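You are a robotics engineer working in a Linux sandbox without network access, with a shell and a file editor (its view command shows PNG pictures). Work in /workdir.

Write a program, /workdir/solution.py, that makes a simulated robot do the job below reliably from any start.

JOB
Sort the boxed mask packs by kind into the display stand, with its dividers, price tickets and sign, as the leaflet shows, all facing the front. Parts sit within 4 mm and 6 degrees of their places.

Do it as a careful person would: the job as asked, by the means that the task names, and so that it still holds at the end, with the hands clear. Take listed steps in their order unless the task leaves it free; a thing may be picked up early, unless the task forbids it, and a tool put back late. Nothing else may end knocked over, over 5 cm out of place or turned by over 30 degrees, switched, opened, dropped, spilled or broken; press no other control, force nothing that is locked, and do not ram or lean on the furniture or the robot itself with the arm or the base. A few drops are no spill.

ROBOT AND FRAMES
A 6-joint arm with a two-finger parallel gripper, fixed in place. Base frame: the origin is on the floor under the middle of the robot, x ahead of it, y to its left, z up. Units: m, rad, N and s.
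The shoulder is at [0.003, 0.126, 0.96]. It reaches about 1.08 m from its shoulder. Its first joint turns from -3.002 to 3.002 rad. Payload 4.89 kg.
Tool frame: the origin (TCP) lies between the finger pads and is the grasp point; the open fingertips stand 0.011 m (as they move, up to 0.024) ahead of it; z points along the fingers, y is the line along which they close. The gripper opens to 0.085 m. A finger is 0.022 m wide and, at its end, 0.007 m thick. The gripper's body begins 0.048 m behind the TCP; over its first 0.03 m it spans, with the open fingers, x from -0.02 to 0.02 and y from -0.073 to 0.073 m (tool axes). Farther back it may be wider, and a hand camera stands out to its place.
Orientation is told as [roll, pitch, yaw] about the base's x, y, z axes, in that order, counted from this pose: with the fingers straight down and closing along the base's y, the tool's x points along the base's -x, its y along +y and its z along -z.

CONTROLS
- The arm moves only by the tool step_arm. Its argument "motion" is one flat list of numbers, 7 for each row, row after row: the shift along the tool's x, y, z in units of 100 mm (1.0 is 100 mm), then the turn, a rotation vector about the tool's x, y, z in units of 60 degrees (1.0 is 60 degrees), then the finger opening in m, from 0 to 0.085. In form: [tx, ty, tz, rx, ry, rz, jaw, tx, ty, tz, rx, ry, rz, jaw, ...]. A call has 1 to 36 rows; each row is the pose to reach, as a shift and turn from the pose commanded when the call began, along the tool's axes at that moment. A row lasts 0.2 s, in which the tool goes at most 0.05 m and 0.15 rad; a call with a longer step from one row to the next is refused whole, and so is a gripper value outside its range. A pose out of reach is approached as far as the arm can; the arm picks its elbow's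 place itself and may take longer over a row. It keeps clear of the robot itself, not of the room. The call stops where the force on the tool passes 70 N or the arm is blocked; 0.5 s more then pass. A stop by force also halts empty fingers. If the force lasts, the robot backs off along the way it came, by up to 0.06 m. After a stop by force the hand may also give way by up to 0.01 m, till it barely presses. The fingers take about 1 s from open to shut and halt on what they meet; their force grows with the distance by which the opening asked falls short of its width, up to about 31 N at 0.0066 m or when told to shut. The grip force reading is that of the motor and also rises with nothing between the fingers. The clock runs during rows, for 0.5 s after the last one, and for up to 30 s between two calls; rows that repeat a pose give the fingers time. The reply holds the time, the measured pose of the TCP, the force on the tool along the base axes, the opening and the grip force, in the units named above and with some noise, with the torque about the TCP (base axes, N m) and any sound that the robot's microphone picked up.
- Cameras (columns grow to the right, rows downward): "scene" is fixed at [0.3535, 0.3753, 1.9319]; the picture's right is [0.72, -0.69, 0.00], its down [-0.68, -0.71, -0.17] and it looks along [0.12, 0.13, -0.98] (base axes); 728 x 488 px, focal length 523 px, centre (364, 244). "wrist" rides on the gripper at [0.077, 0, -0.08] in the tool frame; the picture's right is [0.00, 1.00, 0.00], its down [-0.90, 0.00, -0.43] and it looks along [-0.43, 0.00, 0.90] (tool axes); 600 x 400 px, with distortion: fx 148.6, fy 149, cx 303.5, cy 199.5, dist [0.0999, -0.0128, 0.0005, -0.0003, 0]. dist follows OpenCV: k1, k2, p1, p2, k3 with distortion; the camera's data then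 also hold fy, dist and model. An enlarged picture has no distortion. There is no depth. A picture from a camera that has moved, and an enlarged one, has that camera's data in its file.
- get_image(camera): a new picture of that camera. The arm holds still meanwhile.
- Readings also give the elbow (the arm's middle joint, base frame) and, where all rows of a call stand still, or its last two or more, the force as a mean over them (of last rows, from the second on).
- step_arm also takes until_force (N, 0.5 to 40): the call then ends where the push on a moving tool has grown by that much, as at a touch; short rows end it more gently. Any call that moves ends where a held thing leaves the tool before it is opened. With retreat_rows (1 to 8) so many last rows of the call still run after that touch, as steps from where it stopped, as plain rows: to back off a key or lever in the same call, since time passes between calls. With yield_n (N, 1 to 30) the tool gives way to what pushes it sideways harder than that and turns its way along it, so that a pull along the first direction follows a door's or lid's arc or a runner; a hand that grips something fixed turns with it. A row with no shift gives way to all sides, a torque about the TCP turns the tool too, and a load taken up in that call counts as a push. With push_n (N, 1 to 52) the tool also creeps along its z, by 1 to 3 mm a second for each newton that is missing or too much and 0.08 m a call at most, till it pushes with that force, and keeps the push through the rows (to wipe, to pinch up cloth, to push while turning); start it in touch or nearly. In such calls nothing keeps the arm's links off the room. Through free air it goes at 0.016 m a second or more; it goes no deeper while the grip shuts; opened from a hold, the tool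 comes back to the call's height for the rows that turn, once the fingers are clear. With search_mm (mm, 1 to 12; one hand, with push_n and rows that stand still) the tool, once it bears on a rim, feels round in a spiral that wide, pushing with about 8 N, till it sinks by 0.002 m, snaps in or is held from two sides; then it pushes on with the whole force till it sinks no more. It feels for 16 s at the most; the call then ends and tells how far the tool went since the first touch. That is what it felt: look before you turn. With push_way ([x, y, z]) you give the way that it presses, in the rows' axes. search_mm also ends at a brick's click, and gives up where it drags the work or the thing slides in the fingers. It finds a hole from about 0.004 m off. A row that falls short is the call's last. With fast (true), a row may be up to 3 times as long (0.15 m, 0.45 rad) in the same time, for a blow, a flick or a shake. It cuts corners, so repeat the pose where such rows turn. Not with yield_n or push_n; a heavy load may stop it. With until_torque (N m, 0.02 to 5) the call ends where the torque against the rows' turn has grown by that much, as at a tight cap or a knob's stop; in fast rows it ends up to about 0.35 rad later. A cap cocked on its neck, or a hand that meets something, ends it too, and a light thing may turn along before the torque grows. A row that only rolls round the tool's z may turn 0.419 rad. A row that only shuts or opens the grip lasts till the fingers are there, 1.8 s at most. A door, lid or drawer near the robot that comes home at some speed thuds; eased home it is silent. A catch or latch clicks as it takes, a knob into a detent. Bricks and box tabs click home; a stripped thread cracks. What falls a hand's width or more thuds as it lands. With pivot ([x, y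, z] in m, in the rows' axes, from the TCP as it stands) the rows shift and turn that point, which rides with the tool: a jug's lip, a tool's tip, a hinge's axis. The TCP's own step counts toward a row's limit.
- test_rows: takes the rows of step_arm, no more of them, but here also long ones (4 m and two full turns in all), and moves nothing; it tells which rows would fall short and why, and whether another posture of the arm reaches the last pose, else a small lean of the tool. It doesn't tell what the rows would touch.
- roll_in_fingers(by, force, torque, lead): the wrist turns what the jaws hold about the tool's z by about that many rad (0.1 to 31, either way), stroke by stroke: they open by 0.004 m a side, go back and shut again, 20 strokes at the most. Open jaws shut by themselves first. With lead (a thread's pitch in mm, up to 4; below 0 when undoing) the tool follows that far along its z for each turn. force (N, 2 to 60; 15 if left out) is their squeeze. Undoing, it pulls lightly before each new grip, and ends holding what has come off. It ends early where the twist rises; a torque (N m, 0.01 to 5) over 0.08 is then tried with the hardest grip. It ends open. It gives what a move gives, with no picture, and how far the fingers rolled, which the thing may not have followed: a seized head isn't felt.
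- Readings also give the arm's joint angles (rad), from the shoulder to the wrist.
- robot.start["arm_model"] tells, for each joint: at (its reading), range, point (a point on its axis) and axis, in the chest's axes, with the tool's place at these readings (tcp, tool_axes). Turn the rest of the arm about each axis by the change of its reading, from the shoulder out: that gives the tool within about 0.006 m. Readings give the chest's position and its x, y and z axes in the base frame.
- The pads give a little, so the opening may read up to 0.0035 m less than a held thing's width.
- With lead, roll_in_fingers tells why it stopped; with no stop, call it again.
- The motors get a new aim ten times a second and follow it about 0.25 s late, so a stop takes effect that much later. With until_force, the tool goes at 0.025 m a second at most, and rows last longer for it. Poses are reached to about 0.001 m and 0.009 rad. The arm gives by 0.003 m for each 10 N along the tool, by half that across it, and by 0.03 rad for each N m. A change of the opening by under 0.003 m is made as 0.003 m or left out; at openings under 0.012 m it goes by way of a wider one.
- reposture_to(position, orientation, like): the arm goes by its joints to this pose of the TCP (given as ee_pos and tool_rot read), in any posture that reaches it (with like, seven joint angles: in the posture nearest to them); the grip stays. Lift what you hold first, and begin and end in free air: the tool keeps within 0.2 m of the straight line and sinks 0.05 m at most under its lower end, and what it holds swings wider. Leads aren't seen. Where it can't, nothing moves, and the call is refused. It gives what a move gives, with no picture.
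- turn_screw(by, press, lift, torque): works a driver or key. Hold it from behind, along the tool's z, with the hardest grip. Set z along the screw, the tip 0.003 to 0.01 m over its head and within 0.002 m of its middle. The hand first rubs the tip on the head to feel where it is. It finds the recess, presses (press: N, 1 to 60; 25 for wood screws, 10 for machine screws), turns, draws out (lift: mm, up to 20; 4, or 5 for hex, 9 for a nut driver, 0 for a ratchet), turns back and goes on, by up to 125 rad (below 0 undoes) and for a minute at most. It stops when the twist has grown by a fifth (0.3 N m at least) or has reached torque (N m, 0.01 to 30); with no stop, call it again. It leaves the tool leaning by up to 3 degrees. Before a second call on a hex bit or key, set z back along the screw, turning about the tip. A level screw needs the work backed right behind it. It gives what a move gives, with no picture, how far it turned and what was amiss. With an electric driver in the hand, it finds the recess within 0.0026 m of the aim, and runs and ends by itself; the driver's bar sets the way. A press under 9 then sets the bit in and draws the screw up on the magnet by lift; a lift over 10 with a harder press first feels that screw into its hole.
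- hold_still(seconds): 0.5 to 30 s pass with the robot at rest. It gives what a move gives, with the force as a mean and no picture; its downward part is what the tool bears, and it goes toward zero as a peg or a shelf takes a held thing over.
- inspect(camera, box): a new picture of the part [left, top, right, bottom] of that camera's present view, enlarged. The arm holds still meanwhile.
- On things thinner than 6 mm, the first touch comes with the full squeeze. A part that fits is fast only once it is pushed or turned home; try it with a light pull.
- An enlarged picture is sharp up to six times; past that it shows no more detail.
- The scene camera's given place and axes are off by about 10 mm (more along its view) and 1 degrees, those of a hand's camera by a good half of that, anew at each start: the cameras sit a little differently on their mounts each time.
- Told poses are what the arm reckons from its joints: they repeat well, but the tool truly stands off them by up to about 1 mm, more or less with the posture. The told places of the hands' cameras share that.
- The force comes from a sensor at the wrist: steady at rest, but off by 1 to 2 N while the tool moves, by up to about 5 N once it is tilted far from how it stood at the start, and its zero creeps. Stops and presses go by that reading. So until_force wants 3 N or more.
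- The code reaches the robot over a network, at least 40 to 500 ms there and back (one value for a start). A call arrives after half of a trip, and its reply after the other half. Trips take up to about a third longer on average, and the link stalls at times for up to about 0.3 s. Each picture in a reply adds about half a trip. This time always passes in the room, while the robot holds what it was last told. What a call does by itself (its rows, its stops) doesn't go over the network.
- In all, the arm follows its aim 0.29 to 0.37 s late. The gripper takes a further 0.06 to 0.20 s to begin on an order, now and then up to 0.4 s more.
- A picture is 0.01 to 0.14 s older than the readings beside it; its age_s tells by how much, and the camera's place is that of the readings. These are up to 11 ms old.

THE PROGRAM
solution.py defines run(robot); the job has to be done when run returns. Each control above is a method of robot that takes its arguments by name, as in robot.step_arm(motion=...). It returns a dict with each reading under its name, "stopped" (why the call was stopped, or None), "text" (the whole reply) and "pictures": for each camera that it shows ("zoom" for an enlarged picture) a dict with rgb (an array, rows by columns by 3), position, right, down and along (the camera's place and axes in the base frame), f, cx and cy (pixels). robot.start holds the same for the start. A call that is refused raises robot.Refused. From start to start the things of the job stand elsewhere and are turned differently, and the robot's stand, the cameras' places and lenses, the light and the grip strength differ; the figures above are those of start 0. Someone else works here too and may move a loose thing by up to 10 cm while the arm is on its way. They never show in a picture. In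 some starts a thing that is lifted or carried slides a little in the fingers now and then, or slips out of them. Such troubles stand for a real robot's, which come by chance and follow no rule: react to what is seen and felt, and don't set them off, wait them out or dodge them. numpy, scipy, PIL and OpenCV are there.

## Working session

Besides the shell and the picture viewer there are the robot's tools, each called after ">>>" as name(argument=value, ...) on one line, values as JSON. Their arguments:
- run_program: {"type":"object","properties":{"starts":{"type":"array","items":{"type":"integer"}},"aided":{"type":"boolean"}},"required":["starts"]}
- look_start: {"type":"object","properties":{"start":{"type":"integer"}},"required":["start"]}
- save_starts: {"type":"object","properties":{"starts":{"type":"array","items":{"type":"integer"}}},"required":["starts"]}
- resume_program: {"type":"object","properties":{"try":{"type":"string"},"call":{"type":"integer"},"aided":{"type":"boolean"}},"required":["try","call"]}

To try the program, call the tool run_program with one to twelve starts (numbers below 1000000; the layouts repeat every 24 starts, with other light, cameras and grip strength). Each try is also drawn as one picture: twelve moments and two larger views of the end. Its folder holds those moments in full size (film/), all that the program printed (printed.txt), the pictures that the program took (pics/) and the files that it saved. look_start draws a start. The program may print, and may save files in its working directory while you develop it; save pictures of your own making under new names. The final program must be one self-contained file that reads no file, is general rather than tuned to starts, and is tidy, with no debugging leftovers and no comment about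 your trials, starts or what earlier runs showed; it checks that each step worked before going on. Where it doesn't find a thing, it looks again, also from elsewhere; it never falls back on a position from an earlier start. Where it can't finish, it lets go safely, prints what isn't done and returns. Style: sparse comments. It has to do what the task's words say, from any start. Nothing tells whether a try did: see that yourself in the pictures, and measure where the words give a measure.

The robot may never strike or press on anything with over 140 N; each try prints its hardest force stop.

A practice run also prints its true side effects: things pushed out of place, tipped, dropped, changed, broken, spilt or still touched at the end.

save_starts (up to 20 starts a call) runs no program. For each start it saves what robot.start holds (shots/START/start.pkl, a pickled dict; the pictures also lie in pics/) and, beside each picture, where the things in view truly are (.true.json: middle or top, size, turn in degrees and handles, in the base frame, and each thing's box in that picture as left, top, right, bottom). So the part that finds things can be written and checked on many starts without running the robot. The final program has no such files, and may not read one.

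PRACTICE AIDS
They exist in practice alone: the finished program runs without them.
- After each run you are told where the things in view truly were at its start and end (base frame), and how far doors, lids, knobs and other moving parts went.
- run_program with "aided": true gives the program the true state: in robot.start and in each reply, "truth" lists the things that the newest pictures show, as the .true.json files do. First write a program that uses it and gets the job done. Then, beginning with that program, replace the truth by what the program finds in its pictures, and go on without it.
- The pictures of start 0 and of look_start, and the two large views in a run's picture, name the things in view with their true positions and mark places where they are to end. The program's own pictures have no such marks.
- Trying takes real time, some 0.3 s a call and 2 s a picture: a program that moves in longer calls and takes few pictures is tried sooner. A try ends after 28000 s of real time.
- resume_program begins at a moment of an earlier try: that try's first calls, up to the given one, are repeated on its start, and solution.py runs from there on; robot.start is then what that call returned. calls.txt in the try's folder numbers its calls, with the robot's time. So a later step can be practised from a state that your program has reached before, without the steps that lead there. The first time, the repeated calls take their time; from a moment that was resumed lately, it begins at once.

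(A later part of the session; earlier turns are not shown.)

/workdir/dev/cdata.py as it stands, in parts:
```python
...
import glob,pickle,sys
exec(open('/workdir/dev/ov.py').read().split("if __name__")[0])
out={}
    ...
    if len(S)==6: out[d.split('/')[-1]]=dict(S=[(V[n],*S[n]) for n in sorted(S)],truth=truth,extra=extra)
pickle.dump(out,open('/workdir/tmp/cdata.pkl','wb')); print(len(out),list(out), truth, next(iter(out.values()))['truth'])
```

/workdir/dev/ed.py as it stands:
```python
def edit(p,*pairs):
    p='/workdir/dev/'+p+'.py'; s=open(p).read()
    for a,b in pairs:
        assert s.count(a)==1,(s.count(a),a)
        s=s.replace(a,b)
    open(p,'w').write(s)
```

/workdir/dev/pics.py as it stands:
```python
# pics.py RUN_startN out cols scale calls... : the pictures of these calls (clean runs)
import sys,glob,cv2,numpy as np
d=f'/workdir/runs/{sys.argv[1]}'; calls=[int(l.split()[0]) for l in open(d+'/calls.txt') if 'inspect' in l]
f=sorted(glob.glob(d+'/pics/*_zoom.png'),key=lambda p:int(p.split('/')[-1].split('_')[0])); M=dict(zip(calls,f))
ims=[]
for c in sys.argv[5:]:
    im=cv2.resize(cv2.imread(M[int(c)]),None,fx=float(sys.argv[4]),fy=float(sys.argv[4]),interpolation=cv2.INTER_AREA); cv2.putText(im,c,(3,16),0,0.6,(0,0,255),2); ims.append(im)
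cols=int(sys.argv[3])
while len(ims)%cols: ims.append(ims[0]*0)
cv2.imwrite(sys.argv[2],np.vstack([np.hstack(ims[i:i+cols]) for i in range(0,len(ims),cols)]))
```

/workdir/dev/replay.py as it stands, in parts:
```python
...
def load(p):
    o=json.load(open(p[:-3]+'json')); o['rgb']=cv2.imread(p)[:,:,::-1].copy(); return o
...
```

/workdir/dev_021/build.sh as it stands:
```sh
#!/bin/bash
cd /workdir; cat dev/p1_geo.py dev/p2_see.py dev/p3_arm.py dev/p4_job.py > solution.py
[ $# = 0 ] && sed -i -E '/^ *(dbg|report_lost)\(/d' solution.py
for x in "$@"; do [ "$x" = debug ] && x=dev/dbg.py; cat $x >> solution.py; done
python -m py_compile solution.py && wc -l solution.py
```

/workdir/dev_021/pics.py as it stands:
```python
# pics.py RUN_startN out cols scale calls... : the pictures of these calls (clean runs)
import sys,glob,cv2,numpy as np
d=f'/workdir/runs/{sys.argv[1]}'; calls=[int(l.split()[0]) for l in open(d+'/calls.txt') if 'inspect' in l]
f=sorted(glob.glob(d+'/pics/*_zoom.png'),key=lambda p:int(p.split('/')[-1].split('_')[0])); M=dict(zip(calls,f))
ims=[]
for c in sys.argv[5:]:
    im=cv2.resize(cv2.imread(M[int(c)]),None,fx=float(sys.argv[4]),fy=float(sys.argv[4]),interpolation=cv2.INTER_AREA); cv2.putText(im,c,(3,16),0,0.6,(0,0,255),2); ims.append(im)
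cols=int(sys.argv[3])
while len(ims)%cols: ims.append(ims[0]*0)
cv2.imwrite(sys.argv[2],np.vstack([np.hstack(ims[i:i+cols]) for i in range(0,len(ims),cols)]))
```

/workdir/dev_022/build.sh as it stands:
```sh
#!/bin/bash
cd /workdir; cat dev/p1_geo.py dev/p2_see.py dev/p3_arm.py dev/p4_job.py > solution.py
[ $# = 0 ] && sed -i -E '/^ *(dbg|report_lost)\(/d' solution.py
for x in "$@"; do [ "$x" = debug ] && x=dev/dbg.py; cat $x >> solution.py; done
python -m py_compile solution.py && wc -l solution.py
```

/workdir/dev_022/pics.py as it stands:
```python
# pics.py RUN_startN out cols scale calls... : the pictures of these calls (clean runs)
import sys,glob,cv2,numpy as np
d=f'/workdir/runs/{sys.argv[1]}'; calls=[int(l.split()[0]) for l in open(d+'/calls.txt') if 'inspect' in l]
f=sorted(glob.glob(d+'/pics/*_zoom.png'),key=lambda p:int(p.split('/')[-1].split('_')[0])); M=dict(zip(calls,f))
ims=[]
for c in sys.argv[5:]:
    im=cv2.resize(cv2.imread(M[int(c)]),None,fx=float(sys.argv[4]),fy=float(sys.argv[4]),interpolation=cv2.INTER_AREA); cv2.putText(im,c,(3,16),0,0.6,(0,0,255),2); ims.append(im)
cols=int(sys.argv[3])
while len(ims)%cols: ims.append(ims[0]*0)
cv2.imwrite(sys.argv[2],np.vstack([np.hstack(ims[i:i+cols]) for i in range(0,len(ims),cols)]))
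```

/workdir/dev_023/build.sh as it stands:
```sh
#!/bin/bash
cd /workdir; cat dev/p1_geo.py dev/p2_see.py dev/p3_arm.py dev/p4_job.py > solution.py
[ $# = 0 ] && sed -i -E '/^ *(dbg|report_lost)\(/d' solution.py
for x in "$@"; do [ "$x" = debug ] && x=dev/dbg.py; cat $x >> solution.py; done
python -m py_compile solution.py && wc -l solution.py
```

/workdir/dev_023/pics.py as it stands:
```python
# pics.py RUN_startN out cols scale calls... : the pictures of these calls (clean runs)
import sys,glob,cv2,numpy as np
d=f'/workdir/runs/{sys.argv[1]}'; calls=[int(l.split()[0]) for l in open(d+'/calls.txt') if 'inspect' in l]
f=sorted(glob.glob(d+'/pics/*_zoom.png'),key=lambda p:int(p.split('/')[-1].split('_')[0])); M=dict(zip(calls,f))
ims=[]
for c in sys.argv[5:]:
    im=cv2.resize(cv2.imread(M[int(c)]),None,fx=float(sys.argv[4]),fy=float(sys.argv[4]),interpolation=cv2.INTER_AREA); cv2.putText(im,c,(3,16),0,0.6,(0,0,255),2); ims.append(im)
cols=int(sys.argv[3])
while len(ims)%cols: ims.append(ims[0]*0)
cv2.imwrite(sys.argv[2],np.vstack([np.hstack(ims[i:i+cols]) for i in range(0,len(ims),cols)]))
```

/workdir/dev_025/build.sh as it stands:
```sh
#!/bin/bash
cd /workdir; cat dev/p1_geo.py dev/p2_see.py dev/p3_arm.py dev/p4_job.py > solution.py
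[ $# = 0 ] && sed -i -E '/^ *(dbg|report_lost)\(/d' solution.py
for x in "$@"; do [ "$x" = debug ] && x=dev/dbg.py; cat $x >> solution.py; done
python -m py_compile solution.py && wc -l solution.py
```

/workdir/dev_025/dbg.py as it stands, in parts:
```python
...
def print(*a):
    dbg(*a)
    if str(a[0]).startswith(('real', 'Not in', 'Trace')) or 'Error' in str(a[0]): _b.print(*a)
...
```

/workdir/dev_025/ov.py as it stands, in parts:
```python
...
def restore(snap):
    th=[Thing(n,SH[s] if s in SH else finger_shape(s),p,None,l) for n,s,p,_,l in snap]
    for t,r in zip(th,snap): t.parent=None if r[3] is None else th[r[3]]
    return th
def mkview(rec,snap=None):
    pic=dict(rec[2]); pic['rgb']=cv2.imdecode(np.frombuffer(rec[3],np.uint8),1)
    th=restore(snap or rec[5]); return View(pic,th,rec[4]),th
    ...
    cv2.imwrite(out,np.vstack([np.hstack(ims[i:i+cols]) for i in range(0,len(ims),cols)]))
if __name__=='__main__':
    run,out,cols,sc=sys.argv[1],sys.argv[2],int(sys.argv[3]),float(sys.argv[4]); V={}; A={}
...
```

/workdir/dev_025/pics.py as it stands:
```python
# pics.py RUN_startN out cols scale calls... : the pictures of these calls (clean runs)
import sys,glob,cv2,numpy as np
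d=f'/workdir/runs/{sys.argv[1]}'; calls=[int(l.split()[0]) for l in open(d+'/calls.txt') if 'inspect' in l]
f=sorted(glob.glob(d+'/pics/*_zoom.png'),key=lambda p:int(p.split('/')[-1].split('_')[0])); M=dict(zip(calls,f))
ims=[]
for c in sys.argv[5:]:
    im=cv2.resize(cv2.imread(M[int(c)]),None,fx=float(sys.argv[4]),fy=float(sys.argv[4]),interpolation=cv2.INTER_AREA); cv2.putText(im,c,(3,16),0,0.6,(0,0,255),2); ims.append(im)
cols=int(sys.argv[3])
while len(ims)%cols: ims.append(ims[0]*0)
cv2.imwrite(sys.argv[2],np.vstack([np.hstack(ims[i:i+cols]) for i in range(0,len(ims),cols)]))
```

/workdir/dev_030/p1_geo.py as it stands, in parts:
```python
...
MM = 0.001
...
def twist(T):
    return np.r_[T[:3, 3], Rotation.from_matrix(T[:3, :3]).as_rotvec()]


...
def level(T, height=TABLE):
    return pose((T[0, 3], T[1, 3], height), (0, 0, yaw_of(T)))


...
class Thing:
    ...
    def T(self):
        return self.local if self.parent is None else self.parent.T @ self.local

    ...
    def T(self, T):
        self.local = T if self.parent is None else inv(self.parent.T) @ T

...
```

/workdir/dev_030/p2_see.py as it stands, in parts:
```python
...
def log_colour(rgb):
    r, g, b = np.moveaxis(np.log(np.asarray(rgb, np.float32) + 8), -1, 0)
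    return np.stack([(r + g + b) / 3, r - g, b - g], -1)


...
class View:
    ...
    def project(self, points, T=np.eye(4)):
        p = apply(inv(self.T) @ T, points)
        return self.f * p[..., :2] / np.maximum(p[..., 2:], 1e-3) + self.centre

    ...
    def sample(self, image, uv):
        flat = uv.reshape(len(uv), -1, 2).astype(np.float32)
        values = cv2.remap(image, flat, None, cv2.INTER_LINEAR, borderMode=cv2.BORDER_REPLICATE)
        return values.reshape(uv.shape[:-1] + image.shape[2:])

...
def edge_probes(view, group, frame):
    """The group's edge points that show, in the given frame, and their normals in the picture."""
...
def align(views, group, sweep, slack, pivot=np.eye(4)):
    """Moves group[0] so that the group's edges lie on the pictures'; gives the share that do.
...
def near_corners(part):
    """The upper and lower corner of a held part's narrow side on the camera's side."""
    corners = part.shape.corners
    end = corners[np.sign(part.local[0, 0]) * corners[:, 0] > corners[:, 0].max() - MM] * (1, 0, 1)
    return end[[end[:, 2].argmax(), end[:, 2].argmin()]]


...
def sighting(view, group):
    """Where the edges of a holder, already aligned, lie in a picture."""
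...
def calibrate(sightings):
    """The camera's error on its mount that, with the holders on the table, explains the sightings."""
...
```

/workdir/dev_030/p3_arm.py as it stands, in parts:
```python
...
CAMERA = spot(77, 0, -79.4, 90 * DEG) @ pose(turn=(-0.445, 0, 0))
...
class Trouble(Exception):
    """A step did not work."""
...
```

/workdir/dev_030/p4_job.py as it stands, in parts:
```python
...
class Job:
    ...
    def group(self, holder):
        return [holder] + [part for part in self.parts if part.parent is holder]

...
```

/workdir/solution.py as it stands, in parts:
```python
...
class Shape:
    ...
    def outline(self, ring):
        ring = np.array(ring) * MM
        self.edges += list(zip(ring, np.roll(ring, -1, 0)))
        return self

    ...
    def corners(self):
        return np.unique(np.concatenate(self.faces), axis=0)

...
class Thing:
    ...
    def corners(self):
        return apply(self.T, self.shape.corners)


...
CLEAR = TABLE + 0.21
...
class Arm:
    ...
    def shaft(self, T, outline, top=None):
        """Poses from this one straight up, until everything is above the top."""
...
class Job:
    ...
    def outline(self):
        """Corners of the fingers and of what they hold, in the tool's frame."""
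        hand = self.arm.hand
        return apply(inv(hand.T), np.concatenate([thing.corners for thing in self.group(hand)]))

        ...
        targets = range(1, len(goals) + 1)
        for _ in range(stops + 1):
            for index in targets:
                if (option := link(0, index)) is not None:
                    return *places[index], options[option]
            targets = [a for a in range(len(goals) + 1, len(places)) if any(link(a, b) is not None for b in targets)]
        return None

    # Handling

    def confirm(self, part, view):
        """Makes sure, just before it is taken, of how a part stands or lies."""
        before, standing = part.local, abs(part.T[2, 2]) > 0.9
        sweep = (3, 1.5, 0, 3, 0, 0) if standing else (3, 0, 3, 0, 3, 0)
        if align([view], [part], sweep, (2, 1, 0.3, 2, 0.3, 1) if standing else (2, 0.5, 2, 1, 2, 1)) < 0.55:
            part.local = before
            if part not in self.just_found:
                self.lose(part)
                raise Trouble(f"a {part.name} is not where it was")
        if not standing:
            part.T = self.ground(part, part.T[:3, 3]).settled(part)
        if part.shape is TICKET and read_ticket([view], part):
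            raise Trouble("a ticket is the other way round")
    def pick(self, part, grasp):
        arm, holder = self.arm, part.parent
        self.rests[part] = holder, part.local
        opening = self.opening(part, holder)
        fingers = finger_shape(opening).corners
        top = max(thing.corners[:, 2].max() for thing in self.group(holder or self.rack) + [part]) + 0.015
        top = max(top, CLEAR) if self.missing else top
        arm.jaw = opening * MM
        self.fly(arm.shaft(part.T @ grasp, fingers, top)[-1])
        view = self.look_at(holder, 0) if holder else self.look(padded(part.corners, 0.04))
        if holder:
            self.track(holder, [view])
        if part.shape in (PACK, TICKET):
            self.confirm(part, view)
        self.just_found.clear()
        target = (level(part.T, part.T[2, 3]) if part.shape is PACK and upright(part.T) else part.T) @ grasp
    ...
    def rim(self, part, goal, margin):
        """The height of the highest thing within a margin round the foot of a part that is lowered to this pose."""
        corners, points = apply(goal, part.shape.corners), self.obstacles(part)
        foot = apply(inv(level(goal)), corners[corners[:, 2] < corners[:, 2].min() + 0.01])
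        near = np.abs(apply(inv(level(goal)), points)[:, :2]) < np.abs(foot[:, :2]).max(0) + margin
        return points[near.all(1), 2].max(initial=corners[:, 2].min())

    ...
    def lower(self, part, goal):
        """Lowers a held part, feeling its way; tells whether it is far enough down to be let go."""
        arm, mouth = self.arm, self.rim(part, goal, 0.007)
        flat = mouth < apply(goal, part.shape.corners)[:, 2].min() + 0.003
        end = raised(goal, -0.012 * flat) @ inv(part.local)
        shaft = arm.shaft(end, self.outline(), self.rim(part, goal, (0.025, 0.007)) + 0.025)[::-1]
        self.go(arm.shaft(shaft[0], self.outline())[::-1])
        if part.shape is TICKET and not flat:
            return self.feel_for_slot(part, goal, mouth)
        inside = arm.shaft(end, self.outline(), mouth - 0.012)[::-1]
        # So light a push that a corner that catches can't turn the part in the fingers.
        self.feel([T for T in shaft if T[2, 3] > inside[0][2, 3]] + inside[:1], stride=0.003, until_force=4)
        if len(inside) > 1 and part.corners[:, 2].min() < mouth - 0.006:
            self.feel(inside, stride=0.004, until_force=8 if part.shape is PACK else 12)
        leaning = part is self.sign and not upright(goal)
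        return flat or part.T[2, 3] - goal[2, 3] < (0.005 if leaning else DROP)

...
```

View /workdir/tmp/a.png

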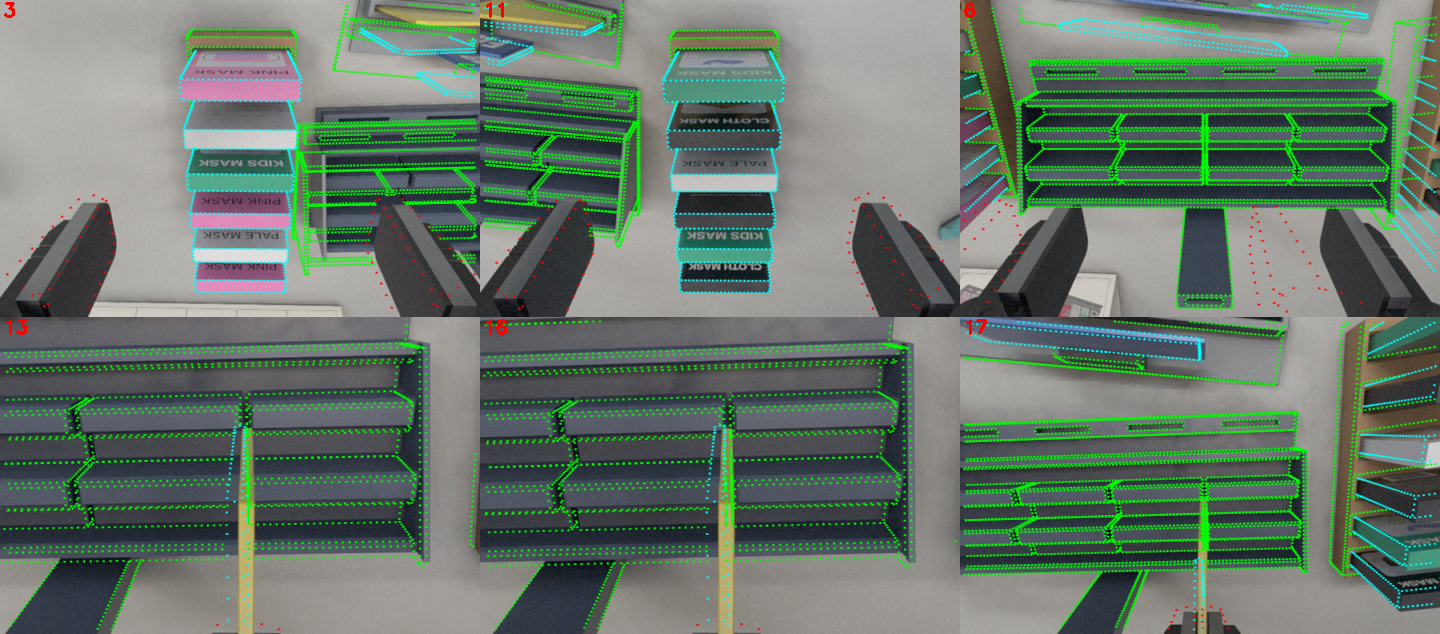

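```bash
cd /workdir && cat > dev/t_cal.py <<'E'
import time
exec(open('/workdir/dev/ov.py').read().split("if __name__")[0])
def dbg(*a): pass
D=pickle.load(open('/workdir/tmp/cdata.pkl','rb'))
def build(e):
    things=restore(e['S'][-1][2]); S=[]; groups={}
    for rec,idx,snap in e['S']:
        v,_=mkview(rec,snap); v.things=things
        for t,r in zip(things,snap): t.local=r[4].copy()
        g=[things[i] for i in idx]; groups[g[0]]=g
        S.append((sighting(v,g),things[0].T.copy()))
    for h in groups: h.T=level(h.T)
    return things,groups,S
def lateral(e,mount):
    rec=e['extra'][1]; v,th=mkview(rec); v.T=v.told@mount
    part=[t for t in th if t.parent is th[0]]
    if not part: return np.nan,np.nan
    part=part[0]; a,b=near_corners(part); out=[]
    for s in (0.0,0.75):
        p=a+(b-a)*s+np.linspace(-1,1,9)[:,None]*(b-a)*0.04
        if s==0: p=a+(np.array([0,0,.093])-a)*np.linspace(0.02,0.15,9)[:,None]
        ys=np.arange(-8,8,0.05)*MM
        c=v.sample(log_colour(v.rgb),v.project(p[:,None]+ys[:,None]*(0,1,0),part.T)).mean(0)
        w=-c[:,2]; w=w>(w.max()+np.percentile(w,20))/2
        out.append(ys[w].mean()/MM*np.sign(part.local[1,1]))
    return out
def vert(m): return (CAMERA[:3,:3]@twist(m)[3:])[2]*1000
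if __name__=='__main__':
  R=[]
  for k,e in D.items():
    things,groups,S=build(e); sg=[s for s,_ in S]
    m0,err0=calibrate(sg); t0=time.process_time()
    more=[]
    for (view,own,*_),hand in S:
        things[0].T=hand
        for h,g in groups.items():
            if h is own: continue
            before=h.T
            if len(edge_probes(view,g,h.T)[0])>200:
                sh=align([view],g,(4,4,0,0,0,1),(4,4,1,0.2,0.2,1))
                if sh>0.7: more.append(sighting(view,g))
            h.T=before
    m1,err1=calibrate(sg+more); dt=time.process_time()-t0
    l0,l1=lateral(e,m0),lateral(e,m1); R.append([*l0,*l1,vert(m0)-vert(m1)])
    print(k,'A',np.round(l0,1),'B',np.round(l1,1),'dyaw',round(vert(m0)-vert(m1),1),len(more),np.round(twist(m1)*1000,1),round(max(err1),2),round(dt,1),flush=True)
  R=np.array(R); print(np.nanmean(R,0).round(2),np.nanstd(R,0).round(2),np.nanmax(np.abs(R),0).round(2))
E
time OMP_NUM_THREADS=1 python dev/t_cal.py
```

```text
025_start112 A [0.8 0.5] B [0.7 0.4] dyaw 1.3 10 [ 4.   1.5 -1.8 20.1 -3.3 -5.1] 0.37 1.2
025_start113 A [0.3 0.1] B [0.5 0.3] dyaw -0.1 11 [ 4.1 -1.3 -9.1  0.1  9.8 -2.6] 0.34 1.3
025_start114 A [1.1 1.1] B [-0.5 -0.5] dyaw 17.2 9 [ 0.8 -1.4  2.2 -3.4 10.2  5.8] 0.43 1.1
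025_start116 A [-0.3 -0.2] B [-0.3 -0.2] dyaw 0.0 9 [ 4.7  2.2 -0.5 -4.1  8.1 -2.9] 0.48 1.0
025_start120 A [-0.2 -0.2] B [-0.3 -0.2] dyaw -0.4 9 [1.6 0.5 0.1 2.1 2.9 6.4] 0.43 1.0
025_start124 A [0.9 0.1] B [ 0.5 -0.2] dyaw 3.3 8 [  5.   -5.2   9.3   7.5  -1.1 -13.8] 0.58 0.9
025_start125 A [-0.7  0.5] B [-1.1  0.1] dyaw 4.4 11 [-6.  -6.8  9.9  5.9  6.9  7. ] 0.35 1.2
025_start126 A [-0.7  0. ] B [-1.3 -0.6] dyaw 5.8 12 [ -7.1  -3.6 -17.3  -2.5   0.9   7. ] 0.43 1.4
025_start127 A [nan nan] B [nan nan] dyaw -2.7 9 [-0.5 -3.3 -0.9 -1.2 -0.3 -0.3] 0.33 1.1
025_start128 A [0.7 0.8] B [0.1 0.1] dyaw 8.4 9 [-1.5  0.7  1.4 -3.4 -4.6  4.1] 0.31 1.1
026_start129 A [0.7 0.8] B [-0.3 -0.2] dyaw 10.5 11 [ 2.3 -7.3  0.5 -2.1  0.8 -1.2] 0.4 1.3
026_start130 A [-0.4  0.2] B [-0.9 -0.3] dyaw 4.1 8 [-5.3  6.6 -0.1 -4.8  1.2 -5.7] 0.5 1.0
026_start131 A [0.5 0.6] B [-0.3 -0.2] dyaw 6.8 10 [-2.4  2.   9.2  5.2  3.6 -0.5] 0.41 1.1
026_start132 A [0.9 0.5] B [0.5 0. ] dyaw 4.1 10 [  5.2   0.8  -5.2   1.2  -1.8 -14.4] 0.58 1.2
026_start133 A [0.  0.1] B [-0.2 -0.2] dyaw 4.3 9 [ 1.9 -7.1  4.5 -1.8  4.3 -7.7] 0.42 1.1
026_start134 A [-1.  -0.9] B [0.  0.1] dyaw -10.4 8 [ -2.8   1.8   8.5  10.9   1.6 -11.8] 0.27 1.0
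026_start135 A [-0.5 -0.2] B [-0.5 -0.1] dyaw -0.7 9 [-3.5 -0.9  0.6 -4.1 -4.2 -2.9] 0.45 1.1
026_start136 A [0.3 0.4] B [-0.2 -0.1] dyaw 4.4 9 [-1.3 -2.9  4.   1.7 -4.1 -9.7] 0.37 1.1
026_start137 A [-0.2 -0.1] B [-0.9 -0.7] dyaw 6.0 10 [  0.5  -0.3  -7.2 -11.2 -11.4   6.8] 0.55 1.1
026_start138 A [0.2 0.3] B [0.  0.1] dyaw 1.8 10 [-3.1 10.7 -6.9  1.7 10.4  3.8] 0.56 1.1
028_start139 A [1.  0.8] B [ 0.1 -0.1] dyaw 9.7 9 [3.4 3.  0.3 0.4 1.1 6. ] 0.34 1.0
028_start140 A [-0.3 -0.3] B [-0.3 -0.3] dyaw 0.1 10 [-2.5 -1.3 -7.3  9.7  4.1  3.4] 0.4 1.0
028_start141 A [0.2 0.2] B [0.2 0.3] dyaw -0.4 9 [-2.  -0.9  1.5  1.2 -3.   0.3] 0.34 1.0
028_start142 A [-0.2 -0.1] B [-0.1  0. ] dyaw -1.7 11 [-2.7  0.5 -3.2 -5.2 -2.1  6.8] 0.35 1.2
028_start143 A [0.4 0.6] B [-0.6 -0.5] dyaw 11.0 11 [ 0.3 -2.3  0.2 10.4 -5.4 12.9] 0.36 1.3
028_start144 A [0.5 0.5] B [-0.  -0.1] dyaw 7.5 9 [ 0.8  0.9  3.7  4.2 -2.6 -1.2] 0.34 1.0
028_start145 A [0.7 0.2] B [0.9 0.4] dyaw -0.2 8 [5.8 1.7 9.6 1.5 7.  0.1] 0.35 1.0
028_start146 A [-0.9 -0.9] B [-0.6 -0.5] dyaw -5.4 10 [ 1.4  0.4  6.2  4.9 -5.4  3. ] 0.58 1.1
028_start147 A [-0.1 -0.7] B [-0.4 -0.9] dyaw 0.9 9 [ 4.3 -3.4 -3.1 -8.4  4.6  4.1] 0.4 1.1
028_start148 A [-1.1 -1. ] B [-0.1 -0. ] dyaw -11.4 8 [-2.4 -0.2  2.2  9.4 -7.2 -6.7] 0.37 0.9
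029_start149 A [0.5 0.5] B [-0.4 -0.5] dyaw 8.6 11 [-2.3  6.7  4.3  0.8 -5.6 -8.5] 0.37 1.2
029_start150 A [0.2 0.3] B [0.1 0.1] dyaw 3.6 10 [ 1.9  2.1 -5.   4.5 -2.  -4.4] 0.39 1.1
029_start151 A [nan nan] B [nan nan] dyaw -3.9 9 [-2.2  0.8 -2.9 -3.   1.3  5.3] 0.48 1.0
029_start159 A [-1.2 -1.2] B [-0.2 -0.1] dyaw -11.8 9 [ 1.5 -5.8  3.   3.9 -2.2  8.7] 0.34 1.0
029_start161 A [nan nan] B [nan nan] dyaw 7.8 10 [-7.6  2.1  3.   0.4 -1.7 -6.1] 0.33 1.1
029_start164 A [-1.3 -1.1] B [-1.  -0.7] dyaw -5.5 10 [-4.4  1.8  5.4  0.3 -0.5 -0.9] 0.6 1.1
029_start166 A [-1.4 -1. ] B [-1.  -0.6] dyaw -4.4 11 [-5.  -0.3 -3.8 -4.5  4.   8.9] 0.33 1.2
029_start168 A [0.3 0.4] B [0.1 0.2] dyaw 0.4 9 [ 0.  -3.7 -7.9 -2.9  3.7 -2.3] 0.49 1.1
031_start218 A [0.8 0.8] B [-0.2 -0.2] dyaw 9.6 10 [  0.   -0.4   0.8   2.4 -14.6  -4.4] 0.4 1.2
rp_030_start218 A [2.1 2.2] B [-0.2 -0.2] dyaw 22.7 11 [ -0.   -0.1   0.8   2.9 -14.2  -4.1] 0.59 1.2
[ 0.08  0.14 -0.21 -0.15  2.63] [0.78 0.69 0.49 0.32 6.95] [ 2.15  2.22  1.3   0.88 22.69]
real	1m2.486s
user	1m2.218s
sys	0m0.356s
```

```bash
cd /workdir && python dev/replay.py 030_start218 62; tail -32 runs/rp_030_start218/dbg.txt; python dev/pics.py 030_start218 tmp/a.png 4 0.6 41 47 48 53 59 60 65 72 77 84 89 95 101 102 107 113
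```

```text
   [v26 align divider5 f=549] 0.09 d=-3.6 0.1 -0.1 0.1 1.1 0.0
   [v26 align divider5 f=549] 0.20 d=1.3 6.9 2.8 4.3 -2.3 -4.9
   [v26 align divider5 f=549] 0.22 d=5.2 -1.3 2.3 -1.9 -6.3 -0.8
   [v26 align divider5 f=549] 0.24 d=-7.0 3.3 -5.0 6.9 3.5 7.9
   [v26 align divider5 f=549] 0.22 d=-1.1 -3.3 -0.9 -2.5 0.5 -0.8
   [v26 align divider5 f=549] 0.16 d=8.5 -5.8 2.0 -9.9 -4.2 3.8
   [v26 align divider5 f=549] 0.22 d=0.4 0.7 -0.8 1.0 -0.4 0.1
   [v26 align divider5 f=549] 0.06 d=-4.2 5.5 5.6 4.7 1.9 -0.6
   [v26 align divider5 f=549] 0.08 d=-0.7 0.5 0.2 -0.2 0.7 1.0
   [v26 align divider5 f=549] 0.23 d=-2.4 0.8 2.7 4.8 1.3 7.8
   [v26 align divider5 f=549] 0.23 d=-0.0 0.0 1.0 -0.1 0.1 -0.2
   [v26 align divider5 f=549] 0.17 d=-11.1 2.3 1.7 0.9 10.3 -0.8
   [v26 align divider5 f=549] 0.16 d=0.0 -0.0 0.1 -0.1 0.0 0.0
   [v26 align divider5 f=549] 0.12 d=-8.7 5.9 -3.1 3.5 6.8 7.8
   [v26 align divider5 f=549] 0.15 d=-0.8 0.4 -0.0 1.0 -0.1 -1.2
   [v26 align divider5 f=549] 0.22 d=6.5 10.3 4.2 8.4 -10.3 4.4
   [v26 align divider5 f=549] 0.23 d=-1.8 0.3 0.7 0.1 1.0 0.8
   [v26 align divider5 f=549] 0.32 d=-4.3 -8.4 0.1 -8.1 9.9 11.4
   [v26 align divider5 f=549] 0.53 d=4.9 1.1 -2.0 3.4 -3.4 2.2
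   [v26 align divider5 f=549] 0.46 d=0.5 -1.7 -3.3 -3.4 5.1 15.0
   [v26 align divider5 f=549] 0.40 d=-0.0 1.7 0.1 3.1 0.1 -2.8
   [v26 align divider5 f=549] 0.20 d=2.2 -8.8 -0.4 -6.0 2.8 12.3
   [v26 align divider5 f=549] 0.25 d=0.6 0.7 -0.2 3.1 0.8 1.7
   [v26 align divider5 f=549] 0.32 d=-7.1 2.7 -3.7 6.0 5.1 -7.2
   [v26 align divider5 f=549] 0.33 d=0.1 -0.3 -0.0 -0.1 -0.0 0.9
   [v26 align divider5 f=549] 0.27 d=2.5 -12.0 3.0 -10.1 2.3 8.2
   [v26 align divider5 f=549] 0.36 d=2.7 0.7 -1.0 0.7 -1.4 2.5
   [v26 align divider5 f=549] 0.36 d=-5.5 3.7 -3.2 4.6 1.5 -9.1
   [v26 align divider5 f=549] 0.31 d=-1.3 2.4 1.2 2.5 1.2 2.9
   found 0.55 None [-120.  207.   87.    5.   -5.   95.] 
a divider is not to be seen
   (call 60 told-commanded [-132.    40.    98.3  -16.2   16.7   89. ] )
```

View /workdir/tmp/a.png

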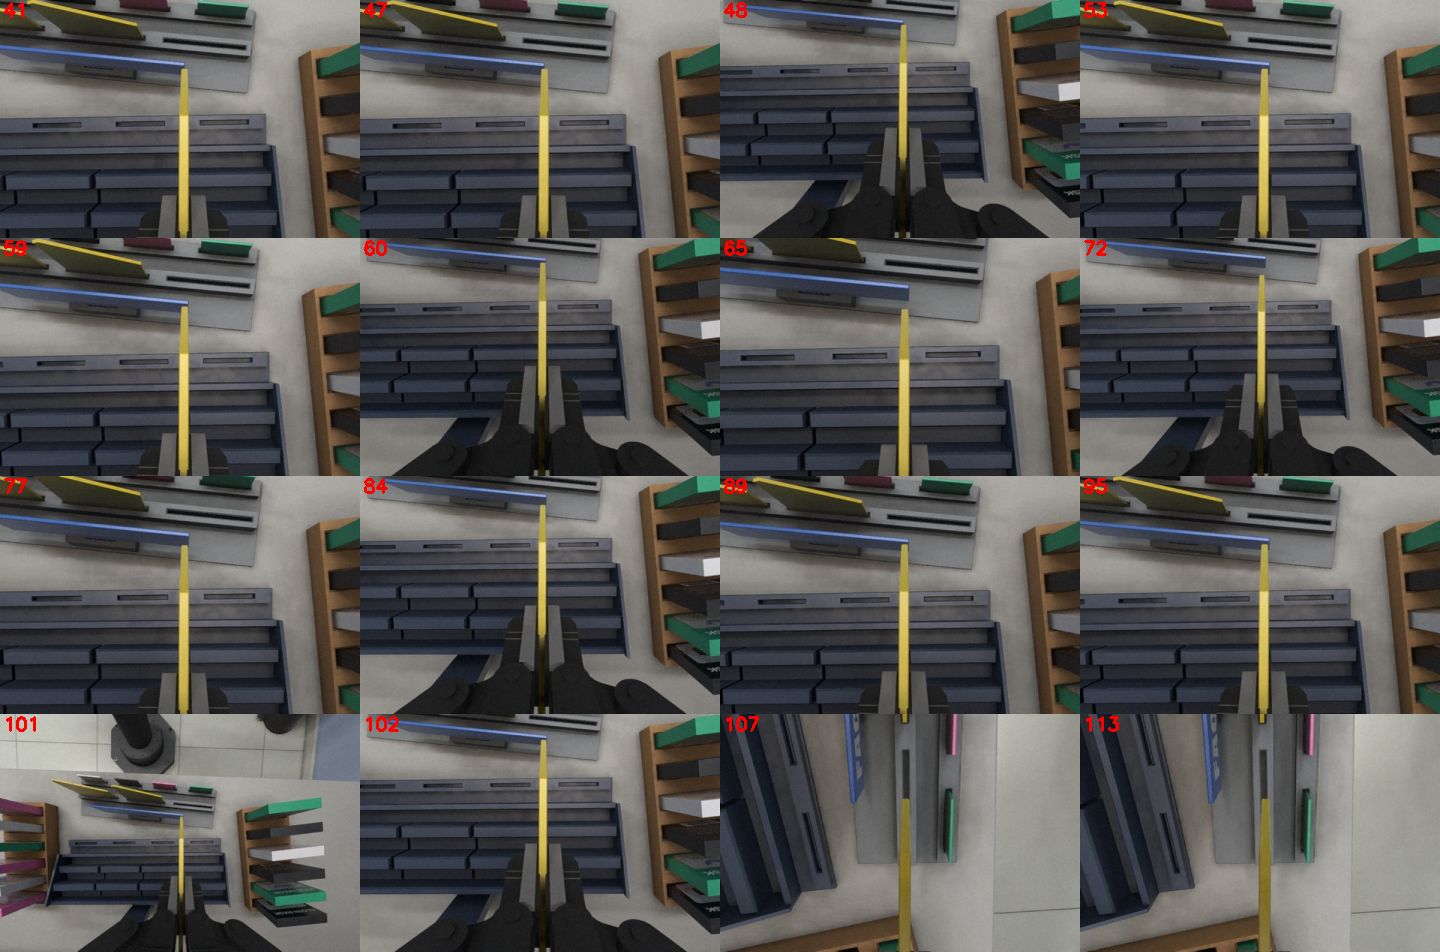

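```bash
cd /workdir && grep -h '^gauge' runs/02[5-9]*/dbg.txt | sed -E 's/gauge \[(.*)\] ([0-9.-]+) (.*)/\2 | \1 | \3/' | sort -n | head -30; grep -h '^gauge' runs/02[5-9]*/dbg.txt | wc -l; cat dev/t_gauge.py
```

```text
0.0 |  0.5 -0.1 |  TRUE-EST 2.3 0.2 -0.2 0.1 tilt 0/0.2
1.1 | 0.5 0.1 |  TRUE-EST -0.4 -0.8 0.2 -0.1 tilt 0/0.5
1.2 | -0.5 -0.2 |  TRUE-EST -0.7 -52.3 -176.1 0.6 tilt 0/7.9
1.3 | 0.  1.7 |  TRUE-EST -16.3 -0.4 2.5 -0.4 tilt 32/0.3
1.3 | 1.  1.2 |  TRUE-EST -16.9 -0.2 3.4 0.5 tilt 32/0.2
1.4 | -0.5  0.3 |  TRUE-EST 0.8 0.3 -0.2 0.5 tilt 6/6.1
1.4 | -0.5  1.8 |  TRUE-EST 1.6 -0.3 -1.6 -0.5 tilt 5/0.4
1.4 | -0.5  1.9 |  TRUE-EST -16.3 -0.9 3.1 0.6 tilt 33/0.4
1.5 | -1.  -0.2 |  TRUE-EST 0.3 -0.8 0.2 0.4 tilt 7/7.2
1.5 | 24.  -0.1 |  TRUE-EST -6.1 0.0 10.3 0.5 tilt 6/0.5
1.5 | 3.5 1.7 |  TRUE-EST -0.1 -0.5 2.3 0.4 tilt 3/2.6
1.6 | -0.5  1.9 |  TRUE-EST -17.0 -0.1 4.4 -0.4 tilt 33/0.4
1.6 | -0.5 -0.  |  TRUE-EST -0.1 -0.9 0.4 0.2 tilt 7/7.3
1.6 | -2.   2.6 |  TRUE-EST 1.5 -0.6 -0.7 -0.2 tilt 4/0.2
1.7 | -1.   2.1 |  TRUE-EST 1.5 -0.9 -0.8 0.1 tilt 4/0.2
1.7 | -2.   0.3 |  TRUE-EST -1.9 0.6 0.0 0.4 tilt 0/0.2
1.7 | -2. -0. |  TRUE-EST -0.7 -0.4 0.3 0.4 tilt 7/7.4
1.8 | -2.   0.3 |  TRUE-EST -2.2 -53.7 -176.2 0.1 tilt 0/7.9
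1.8 | -2.1 -1.7 |  TRUE-EST -1.0 -1.0 0.2 -0.3 tilt 1/0.5
1.9 |  -6.  -35.2 |  TRUE-EST -17.9 -0.2 5.1 -0.4 tilt 34/0.2
1.9 |  -6.3 -34.9 |  TRUE-EST -1.3 -0.5 1.4 0.3 tilt 2/2.4
1.9 |  -6.9 -34.1 |  TRUE-EST -17.1 -0.9 5.7 0.3 tilt 34/0.3
1.9 | -1.5 -0.1 |  TRUE-EST 0.1 0.7 0.2 0.5 tilt 1/0.5
1.9 | 2. 0. |  TRUE-EST 10.7 -1.1 20.9 0.5 tilt 11/0.3
2.0 |  -5.4 -35.8 |  TRUE-EST -15.9 -0.8 2.8 -0.1 tilt 32/0.4
2.0 |  -6.  -35.1 |  TRUE-EST -0.1 -0.7 -0.2 0.4 tilt 2/0.0
2.0 |  -6.6 -34.4 |  TRUE-EST -16.9 -0.4 2.7 -0.2 tilt 32/0.1
2.0 |  -6.6 -34.4 |  TRUE-EST -16.9 -0.4 3.0 0.8 tilt 32/0.7
2.0 |  -6.6 -34.4 |  TRUE-EST 1.3 -0.8 0.4 0.2 tilt 4/0.1
2.0 |  -6.6 -34.5 |  TRUE-EST -17.8 -0.4 6.1 -0.6 tilt 35/0.3
519
import sys,glob; sys.path.insert(0,'/workdir/dev')
from ov import *
def cases(runs):
    for run in runs:
        for d,n,recs,truth in pickle.load(open(f'/workdir/tmp/gauge_{run}.pkl','rb')):
            vs=[mkview(r) for r in recs]; th=vs[-1][1]; p=[t for t in th if t.parent is th[0]][0]; views=[v for v,_ in vs]
            for v in views: v.T=views[-1].T
            yield d,n,views,p,truth
def true_off(p,truth):
    c=apply(p.T,p.shape.middle); x=min(truth or [dict(centre=c+1,tilt=0)],key=lambda x:norm(c-x['centre']))
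    e=(x['centre']-c)@p.T[:3,:3]/MM
    return (e,x['tilt']) if norm(e)<45 and abs(e[1])<6 else None
if __name__=='__main__':
    ims=[];errs=[];k=0
    for d,n,views,p,truth in cases(sys.argv[1].split(',')):
        if p.shape is TICKET or d=='022_start48' and n>58 and n<400: continue
        t0=true_off(p,truth); L=p.local; s,score=gauge_slide(views,p,L); k+=1
        turn=twist(s)[4]; down=-twist(inv(L)@inv(slid(L,0,turn))@s@L)[2]
        p.local=s@L; t=true_off(p,truth)
        line=f'{d[1:3]}_{d[9:]} v{n} {p.paint} g{L[0,2]:.1f} down {down*1000:.1f} turn {turn/DEG:.1f} s {score:.2f}'
        if t: errs.append([*t[0],t[1]-np.arccos(min(1,p.T[2,2]))/DEG]); line+=f' err {np.round(errs[-1],1)}'+(f' was {np.round(t0[0][[0,2]],1)} {t0[1]}' if t0 else '')
        bad=(t and (abs(t[0][0])>2.6 or abs(t[0][2])>4.5 or abs(errs[-1][3])>2.5)) or score<0.9 or (not t and (abs(turn)>2*DEG or abs(down)>0.003))
        if bad or f'{d[9:]}:{n}' in sys.argv[2:]:
            print(line); im=overlay(views[0],[p],0.6)[:,110:250]; im2=overlay(views[2],[p],0.6)[:,110:250]; im=np.hstack([im,im2]); cv2.putText(im,f'{d[9:]}:{n}',(3,16),0,0.5,(0,0,255),2); ims.append(im)
    if ims: sheet('/workdir/tmp/a.png',ims[:16],4)
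    e=np.array(errs); ok=np.abs(e[:,3])<6; print(k,len(e),ok.sum(),np.round(e[ok].mean(0),1),np.round(e[ok].std(0),1),np.round(np.abs(e[ok]).max(0),1))
```

```bash
cd /workdir && python - <<'E'
import sys; sys.path.insert(0,'/workdir/dev')
from ed import edit
edit('p4_job',
("""        dbg("mount", np.round(twist(self.mount) * 1000, 1), "error", np.round(error, 2))
        if max(error) > 0.9:
            raise Trouble("the pictures of the holders disagree")
        return views
""","""        if max(error) > 0.9:
            raise Trouble("the pictures of the holders disagree")
        # The neighbours at the sides of each picture tell a turn of the camera from a sideways shift.
        for (view, seen, *_), holder in itertools.product(list(sightings), self.holders):
            view.things, group, before = self.holders + self.parts, self.group(holder), holder.T
            if holder is not seen and len(edge_probes(view, group, before)[0]) > 200:
                if align([view], group, (4, 4, 0, 0, 0, 1), (4, 4, 1, 0.2, 0.2, 1)) > 0.7:
                    sightings.append(sighting(view, group))
                holder.T = before
        self.mount, error = calibrate(sightings)
        dbg("mount", np.round(twist(self.mount) * 1000, 1), "error", np.round(error, 2))
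        return views
"""),
("""        for view in views.values():
            view.things = self.holders + self.parts
        for part in self.parts:
            part.colour""","""        for part in self.parts:
            part.colour"""),
("""            if score > (0.9 if detour else 2.5) and (detour or not moved):""",
"""            if score > (1.1 + abs(off[4]) if detour else 2.5) and (detour or not moved):"""))
E
sed -i 's/things\[0\].T=hand$/view.things=things[1:]/' dev/t_cal.py && time OMP_NUM_THREADS=1 python dev/t_cal.py | cut -c1-140 | tail -22; python dev/replay.py 030_start218 29;  tail -9 runs/rp_030_start218/dbg.txt
```

```text
026_start138 A [0.2 0.3] B [0.1 0.1] dyaw 1.9 9 [-3.1 10.8 -6.8  1.8 10.2  3.7] 0.54 1.1
028_start139 A [1.  0.8] B [ 0.1 -0.1] dyaw 9.7 8 [ 3.4  2.8  0.3 -0.2  1.1  6. ] 0.33 1.1
028_start140 A [-0.3 -0.3] B [-0.4 -0.3] dyaw 0.1 9 [-2.6 -1.2 -7.3  9.8  4.2  3.5] 0.4 1.1
028_start141 A [0.2 0.2] B [0.3 0.3] dyaw -0.4 8 [-2.  -0.6  1.6  1.9 -3.1  0.3] 0.32 1.0
028_start142 A [-0.2 -0.1] B [-0.1 -0. ] dyaw -1.6 10 [-2.8  0.5 -3.2 -5.2 -1.9  6.9] 0.35 1.1
028_start143 A [0.4 0.6] B [-0.6 -0.5] dyaw 11.0 10 [ 0.4 -2.3  0.3 10.5 -5.5 12.9] 0.36 1.1
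028_start144 A [0.5 0.5] B [-0.1 -0.1] dyaw 7.6 8 [ 0.8  0.9  3.8  4.3 -2.6 -1.2] 0.34 0.9
028_start145 A [0.7 0.2] B [1.  0.4] dyaw -0.2 7 [5.9 1.6 9.5 1.2 6.8 0.1] 0.35 0.9
028_start146 A [-0.9 -0.9] B [-0.6 -0.5] dyaw -5.4 9 [ 1.4  0.2  6.2  4.4 -5.4  3. ] 0.57 0.9
028_start147 A [-0.1 -0.7] B [-0.5 -1. ] dyaw 1.0 10 [ 4.2 -3.6 -3.2 -9.   5.1  4.1] 0.36 1.0
028_start148 A [-1.1 -1. ] B [-0.1  0. ] dyaw -11.4 8 [-2.4 -0.1  2.2  9.7 -7.3 -6.7] 0.38 0.8
029_start149 A [0.5 0.5] B [-0.4 -0.5] dyaw 8.6 11 [-2.3  6.6  4.3  0.7 -5.6 -8.5] 0.37 1.1
029_start150 A [0.2 0.3] B [0.1 0.1] dyaw 3.6 9 [ 1.8  2.1 -5.   4.5 -2.  -4.4] 0.39 1.0
029_start151 A [nan nan] B [nan nan] dyaw -3.9 8 [-2.3  0.8 -2.9 -3.   1.3  5.3] 0.49 1.0
029_start159 A [-1.2 -1.2] B [-0.2 -0.1] dyaw -11.8 7 [ 1.5 -5.9  3.   3.8 -2.1  8.8] 0.32 1.0
029_start161 A [nan nan] B [nan nan] dyaw 7.8 9 [-7.6  2.2  3.   0.7 -1.7 -6.2] 0.32 1.1
029_start164 A [-1.3 -1.1] B [-1.  -0.8] dyaw -5.6 9 [-4.4  1.8  5.4  0.3 -0.4 -0.8] 0.62 0.9
029_start166 A [-1.4 -1. ] B [-1.  -0.6] dyaw -4.4 10 [-5.  -0.3 -3.8 -4.7  4.1  8.9] 0.32 1.1
029_start168 A [0.3 0.4] B [0.1 0.3] dyaw 0.4 8 [ 0.  -3.5 -7.8 -2.3  3.6 -2.3] 0.47 1.0
031_start218 A [0.8 0.8] B [-0.2 -0.2] dyaw 9.6 9 [  0.   -0.2   0.9   2.8 -14.6  -4.4] 0.4 1.0
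rp_030_start218 A [2.1 2.2] B [-0.2 -0.2] dyaw 22.7 10 [ -0.    0.2   0.9   3.6 -14.2  -4.1] 0.57 1.2
[ 0.08  0.14 -0.2  -0.16  2.64] [0.78 0.69 0.51 0.33 6.95] [ 2.15  2.22  1.3   1.   22.67]
 0.29 0.39]
[('kids', 8.2), ('cloth', 12.6), ('pale', 7.3), ('cloth', 0.8), ('kids', 14.7), ('cloth', 20.6), ('pink', 11.1), ('pale', 1.1), ('kids', 14.0), ('pink', 6.1), ('pale', 8.2), ('pink', 7.1)]
['kids', 'pink', 'cloth', 'pale']
=== divider divider stand [-102.    3.    8.] grasp [ 0.  0. -1.] -1.0
   (call 24 told-commanded [-0.8  1.9  1.1  0.1  0.1  1.4] )
   [v12 align rack2 f=250] 0.95 d=0.2 0.2 0.1 -0.0 0.1 0.0
grip 0.003
   (call 29 told-commanded [-1.5 -0.4 -0.9 -0.2 -0.   1.2] )
glance [-2.1 -0.7] 2.8 
real	0m58.999s
user	0m58.986s
sys	0m0.390s
```

```bash
cd /workdir && python - <<'E'
import sys; sys.path.insert(0,'/workdir/dev')
from ed import edit
edit('p4_job',
("""            if height > 0.002:
                # It has met the rim early, so it has slid in the fingers.
""","""            if height + part.local[2, 3] - self.gripped[1][2, 3] > 0.026:
                raise Trouble("something lies over a ticket's slot")
            if height > 0.002:
                # It has met the rim early, so it has slid in the fingers.
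"""))
E
grep -h 'probe' runs/02[5-9]*/dbg.txt | awk '{print $3}' | sort -n | tail -12 | tr '\n' ' '; grep -h 'print slide' runs/02[5-9]*/dbg.txt | sed -E 's/.*\[(.*)\].*/\1/' | awk '{print $3}' | sort -n | tail -8 | tr '\n' ' '; sed -n '/def feel_for_slot/,/return False/p' dev/p4_job.py
```

```text
7.3 7.4 7.4 7.4 8.9 9.3 9.5 9.6 10.0 10.5 10.7 20.1 11.3 11.4 11.6 13.2 13.5 13.8 13.8 19.7     def feel_for_slot(self, part, goal, mouth):
        """Lowers a ticket at one place after another across its slot; tells whether it went in."""
        for y in (0, 1.2, -1.2, 2.4, -2.4):
            shaft = self.arm.shaft(goal @ spot(0, y) @ inv(part.local), self.outline(), part.corners[:, 2].min())
            arrived = self.feel(shaft[::-1], stride=0.003, until_force=10)
            height = part.corners[:, 2].min() - mouth
            dbg("   probe", y, round(1000 * height, 1), ftr(terr(part)))
            if arrived or height < -0.004:
                return True
            if height + part.local[2, 3] - self.gripped[1][2, 3] > 0.026:
                raise Trouble("something lies over a ticket's slot")
            if height > 0.002:
                # It has met the rim early, so it has slid in the fingers.
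                part.T = raised(part.T, -height)
            self.go([raised(self.arm.hand.T, 0.004)])
        return False
```

```bash
cd /workdir && python - <<'E'
import sys; sys.path.insert(0,'/workdir/dev')
from ed import edit
edit('p4_job',
("""        shaft = arm.shaft(end, self.outline(), self.rim(part, goal, (0.025, 0.007)) + 0.025)[::-1]
""","""        shaft = arm.shaft(end, self.outline(), self.wary(self.rim(part, goal, (0.025, 0.007)) + 0.025))[::-1]
"""),
("""        top = max(thing.corners[:, 2].max() for thing in self.group(holder or self.rack) + [part]) + 0.015
        top = max(top, CLEAR) if self.missing else top
""","""        top = self.wary(max(thing.corners[:, 2].max() for thing in self.group(holder or self.rack) + [part]) + 0.015)
"""),
("""    # Handling

""","""    # Handling

    def wary(self, height):
        \"\"\"The height from which to feel the way down: higher while a lost part may lie anywhere.\"\"\"
        return max(height, CLEAR) if self.missing else height

"""))
E
dev/build.sh && awk 'length>120' solution.py; python /tmp/unused.py; diff dev/clean_030.py solution.py; cp solution.py dev/clean_032.py; mkdir -p dev_032 && cp dev/p?_*.py dev_032/
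```

```text
1509 solution.py
1070a1071,1078
>         # The neighbours at the sides of each picture tell a turn of the camera from a sideways shift.
>         for (view, seen, *_), holder in itertools.product(list(sightings), self.holders):
>             view.things, group, before = self.holders + self.parts, self.group(holder), holder.T
>             if holder is not seen and len(edge_probes(view, group, before)[0]) > 200:
>                 if align([view], group, (4, 4, 0, 0, 0, 1), (4, 4, 1, 0.2, 0.2, 1)) > 0.7:
>                     sightings.append(sighting(view, group))
>                 holder.T = before
>         self.mount, error = calibrate(sightings)
1085,1086d1092
<         for view in views.values():
<             view.things = self.holders + self.parts
1232a1239,1242
>     def wary(self, height):
>         """The height from which to feel the way down: higher while a lost part may lie anywhere."""
>         return max(height, CLEAR) if self.missing else height
> 
1252,1253c1262
<         top = max(thing.corners[:, 2].max() for thing in self.group(holder or self.rack) + [part]) + 0.015
<         top = max(top, CLEAR) if self.missing else top
---
>         top = self.wary(max(thing.corners[:, 2].max() for thing in self.group(holder or self.rack) + [part]) + 0.015)
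1306c1315
<             if score > (0.9 if detour else 2.5) and (detour or not moved):
---
>             if score > (1.1 + abs(off[4]) if detour else 2.5) and (detour or not moved):
1324a1334,1335
>             if height + part.local[2, 3] - self.gripped[1][2, 3] > 0.026:
>                 raise Trouble("something lies over a ticket's slot")
1336c1347
<         shaft = arm.shaft(end, self.outline(), self.rim(part, goal, (0.025, 0.007)) + 0.025)[::-1]
---
>         shaft = arm.shaft(end, self.outline(), self.wary(self.rim(part, goal, (0.025, 0.007)) + 0.025))[::-1]
```

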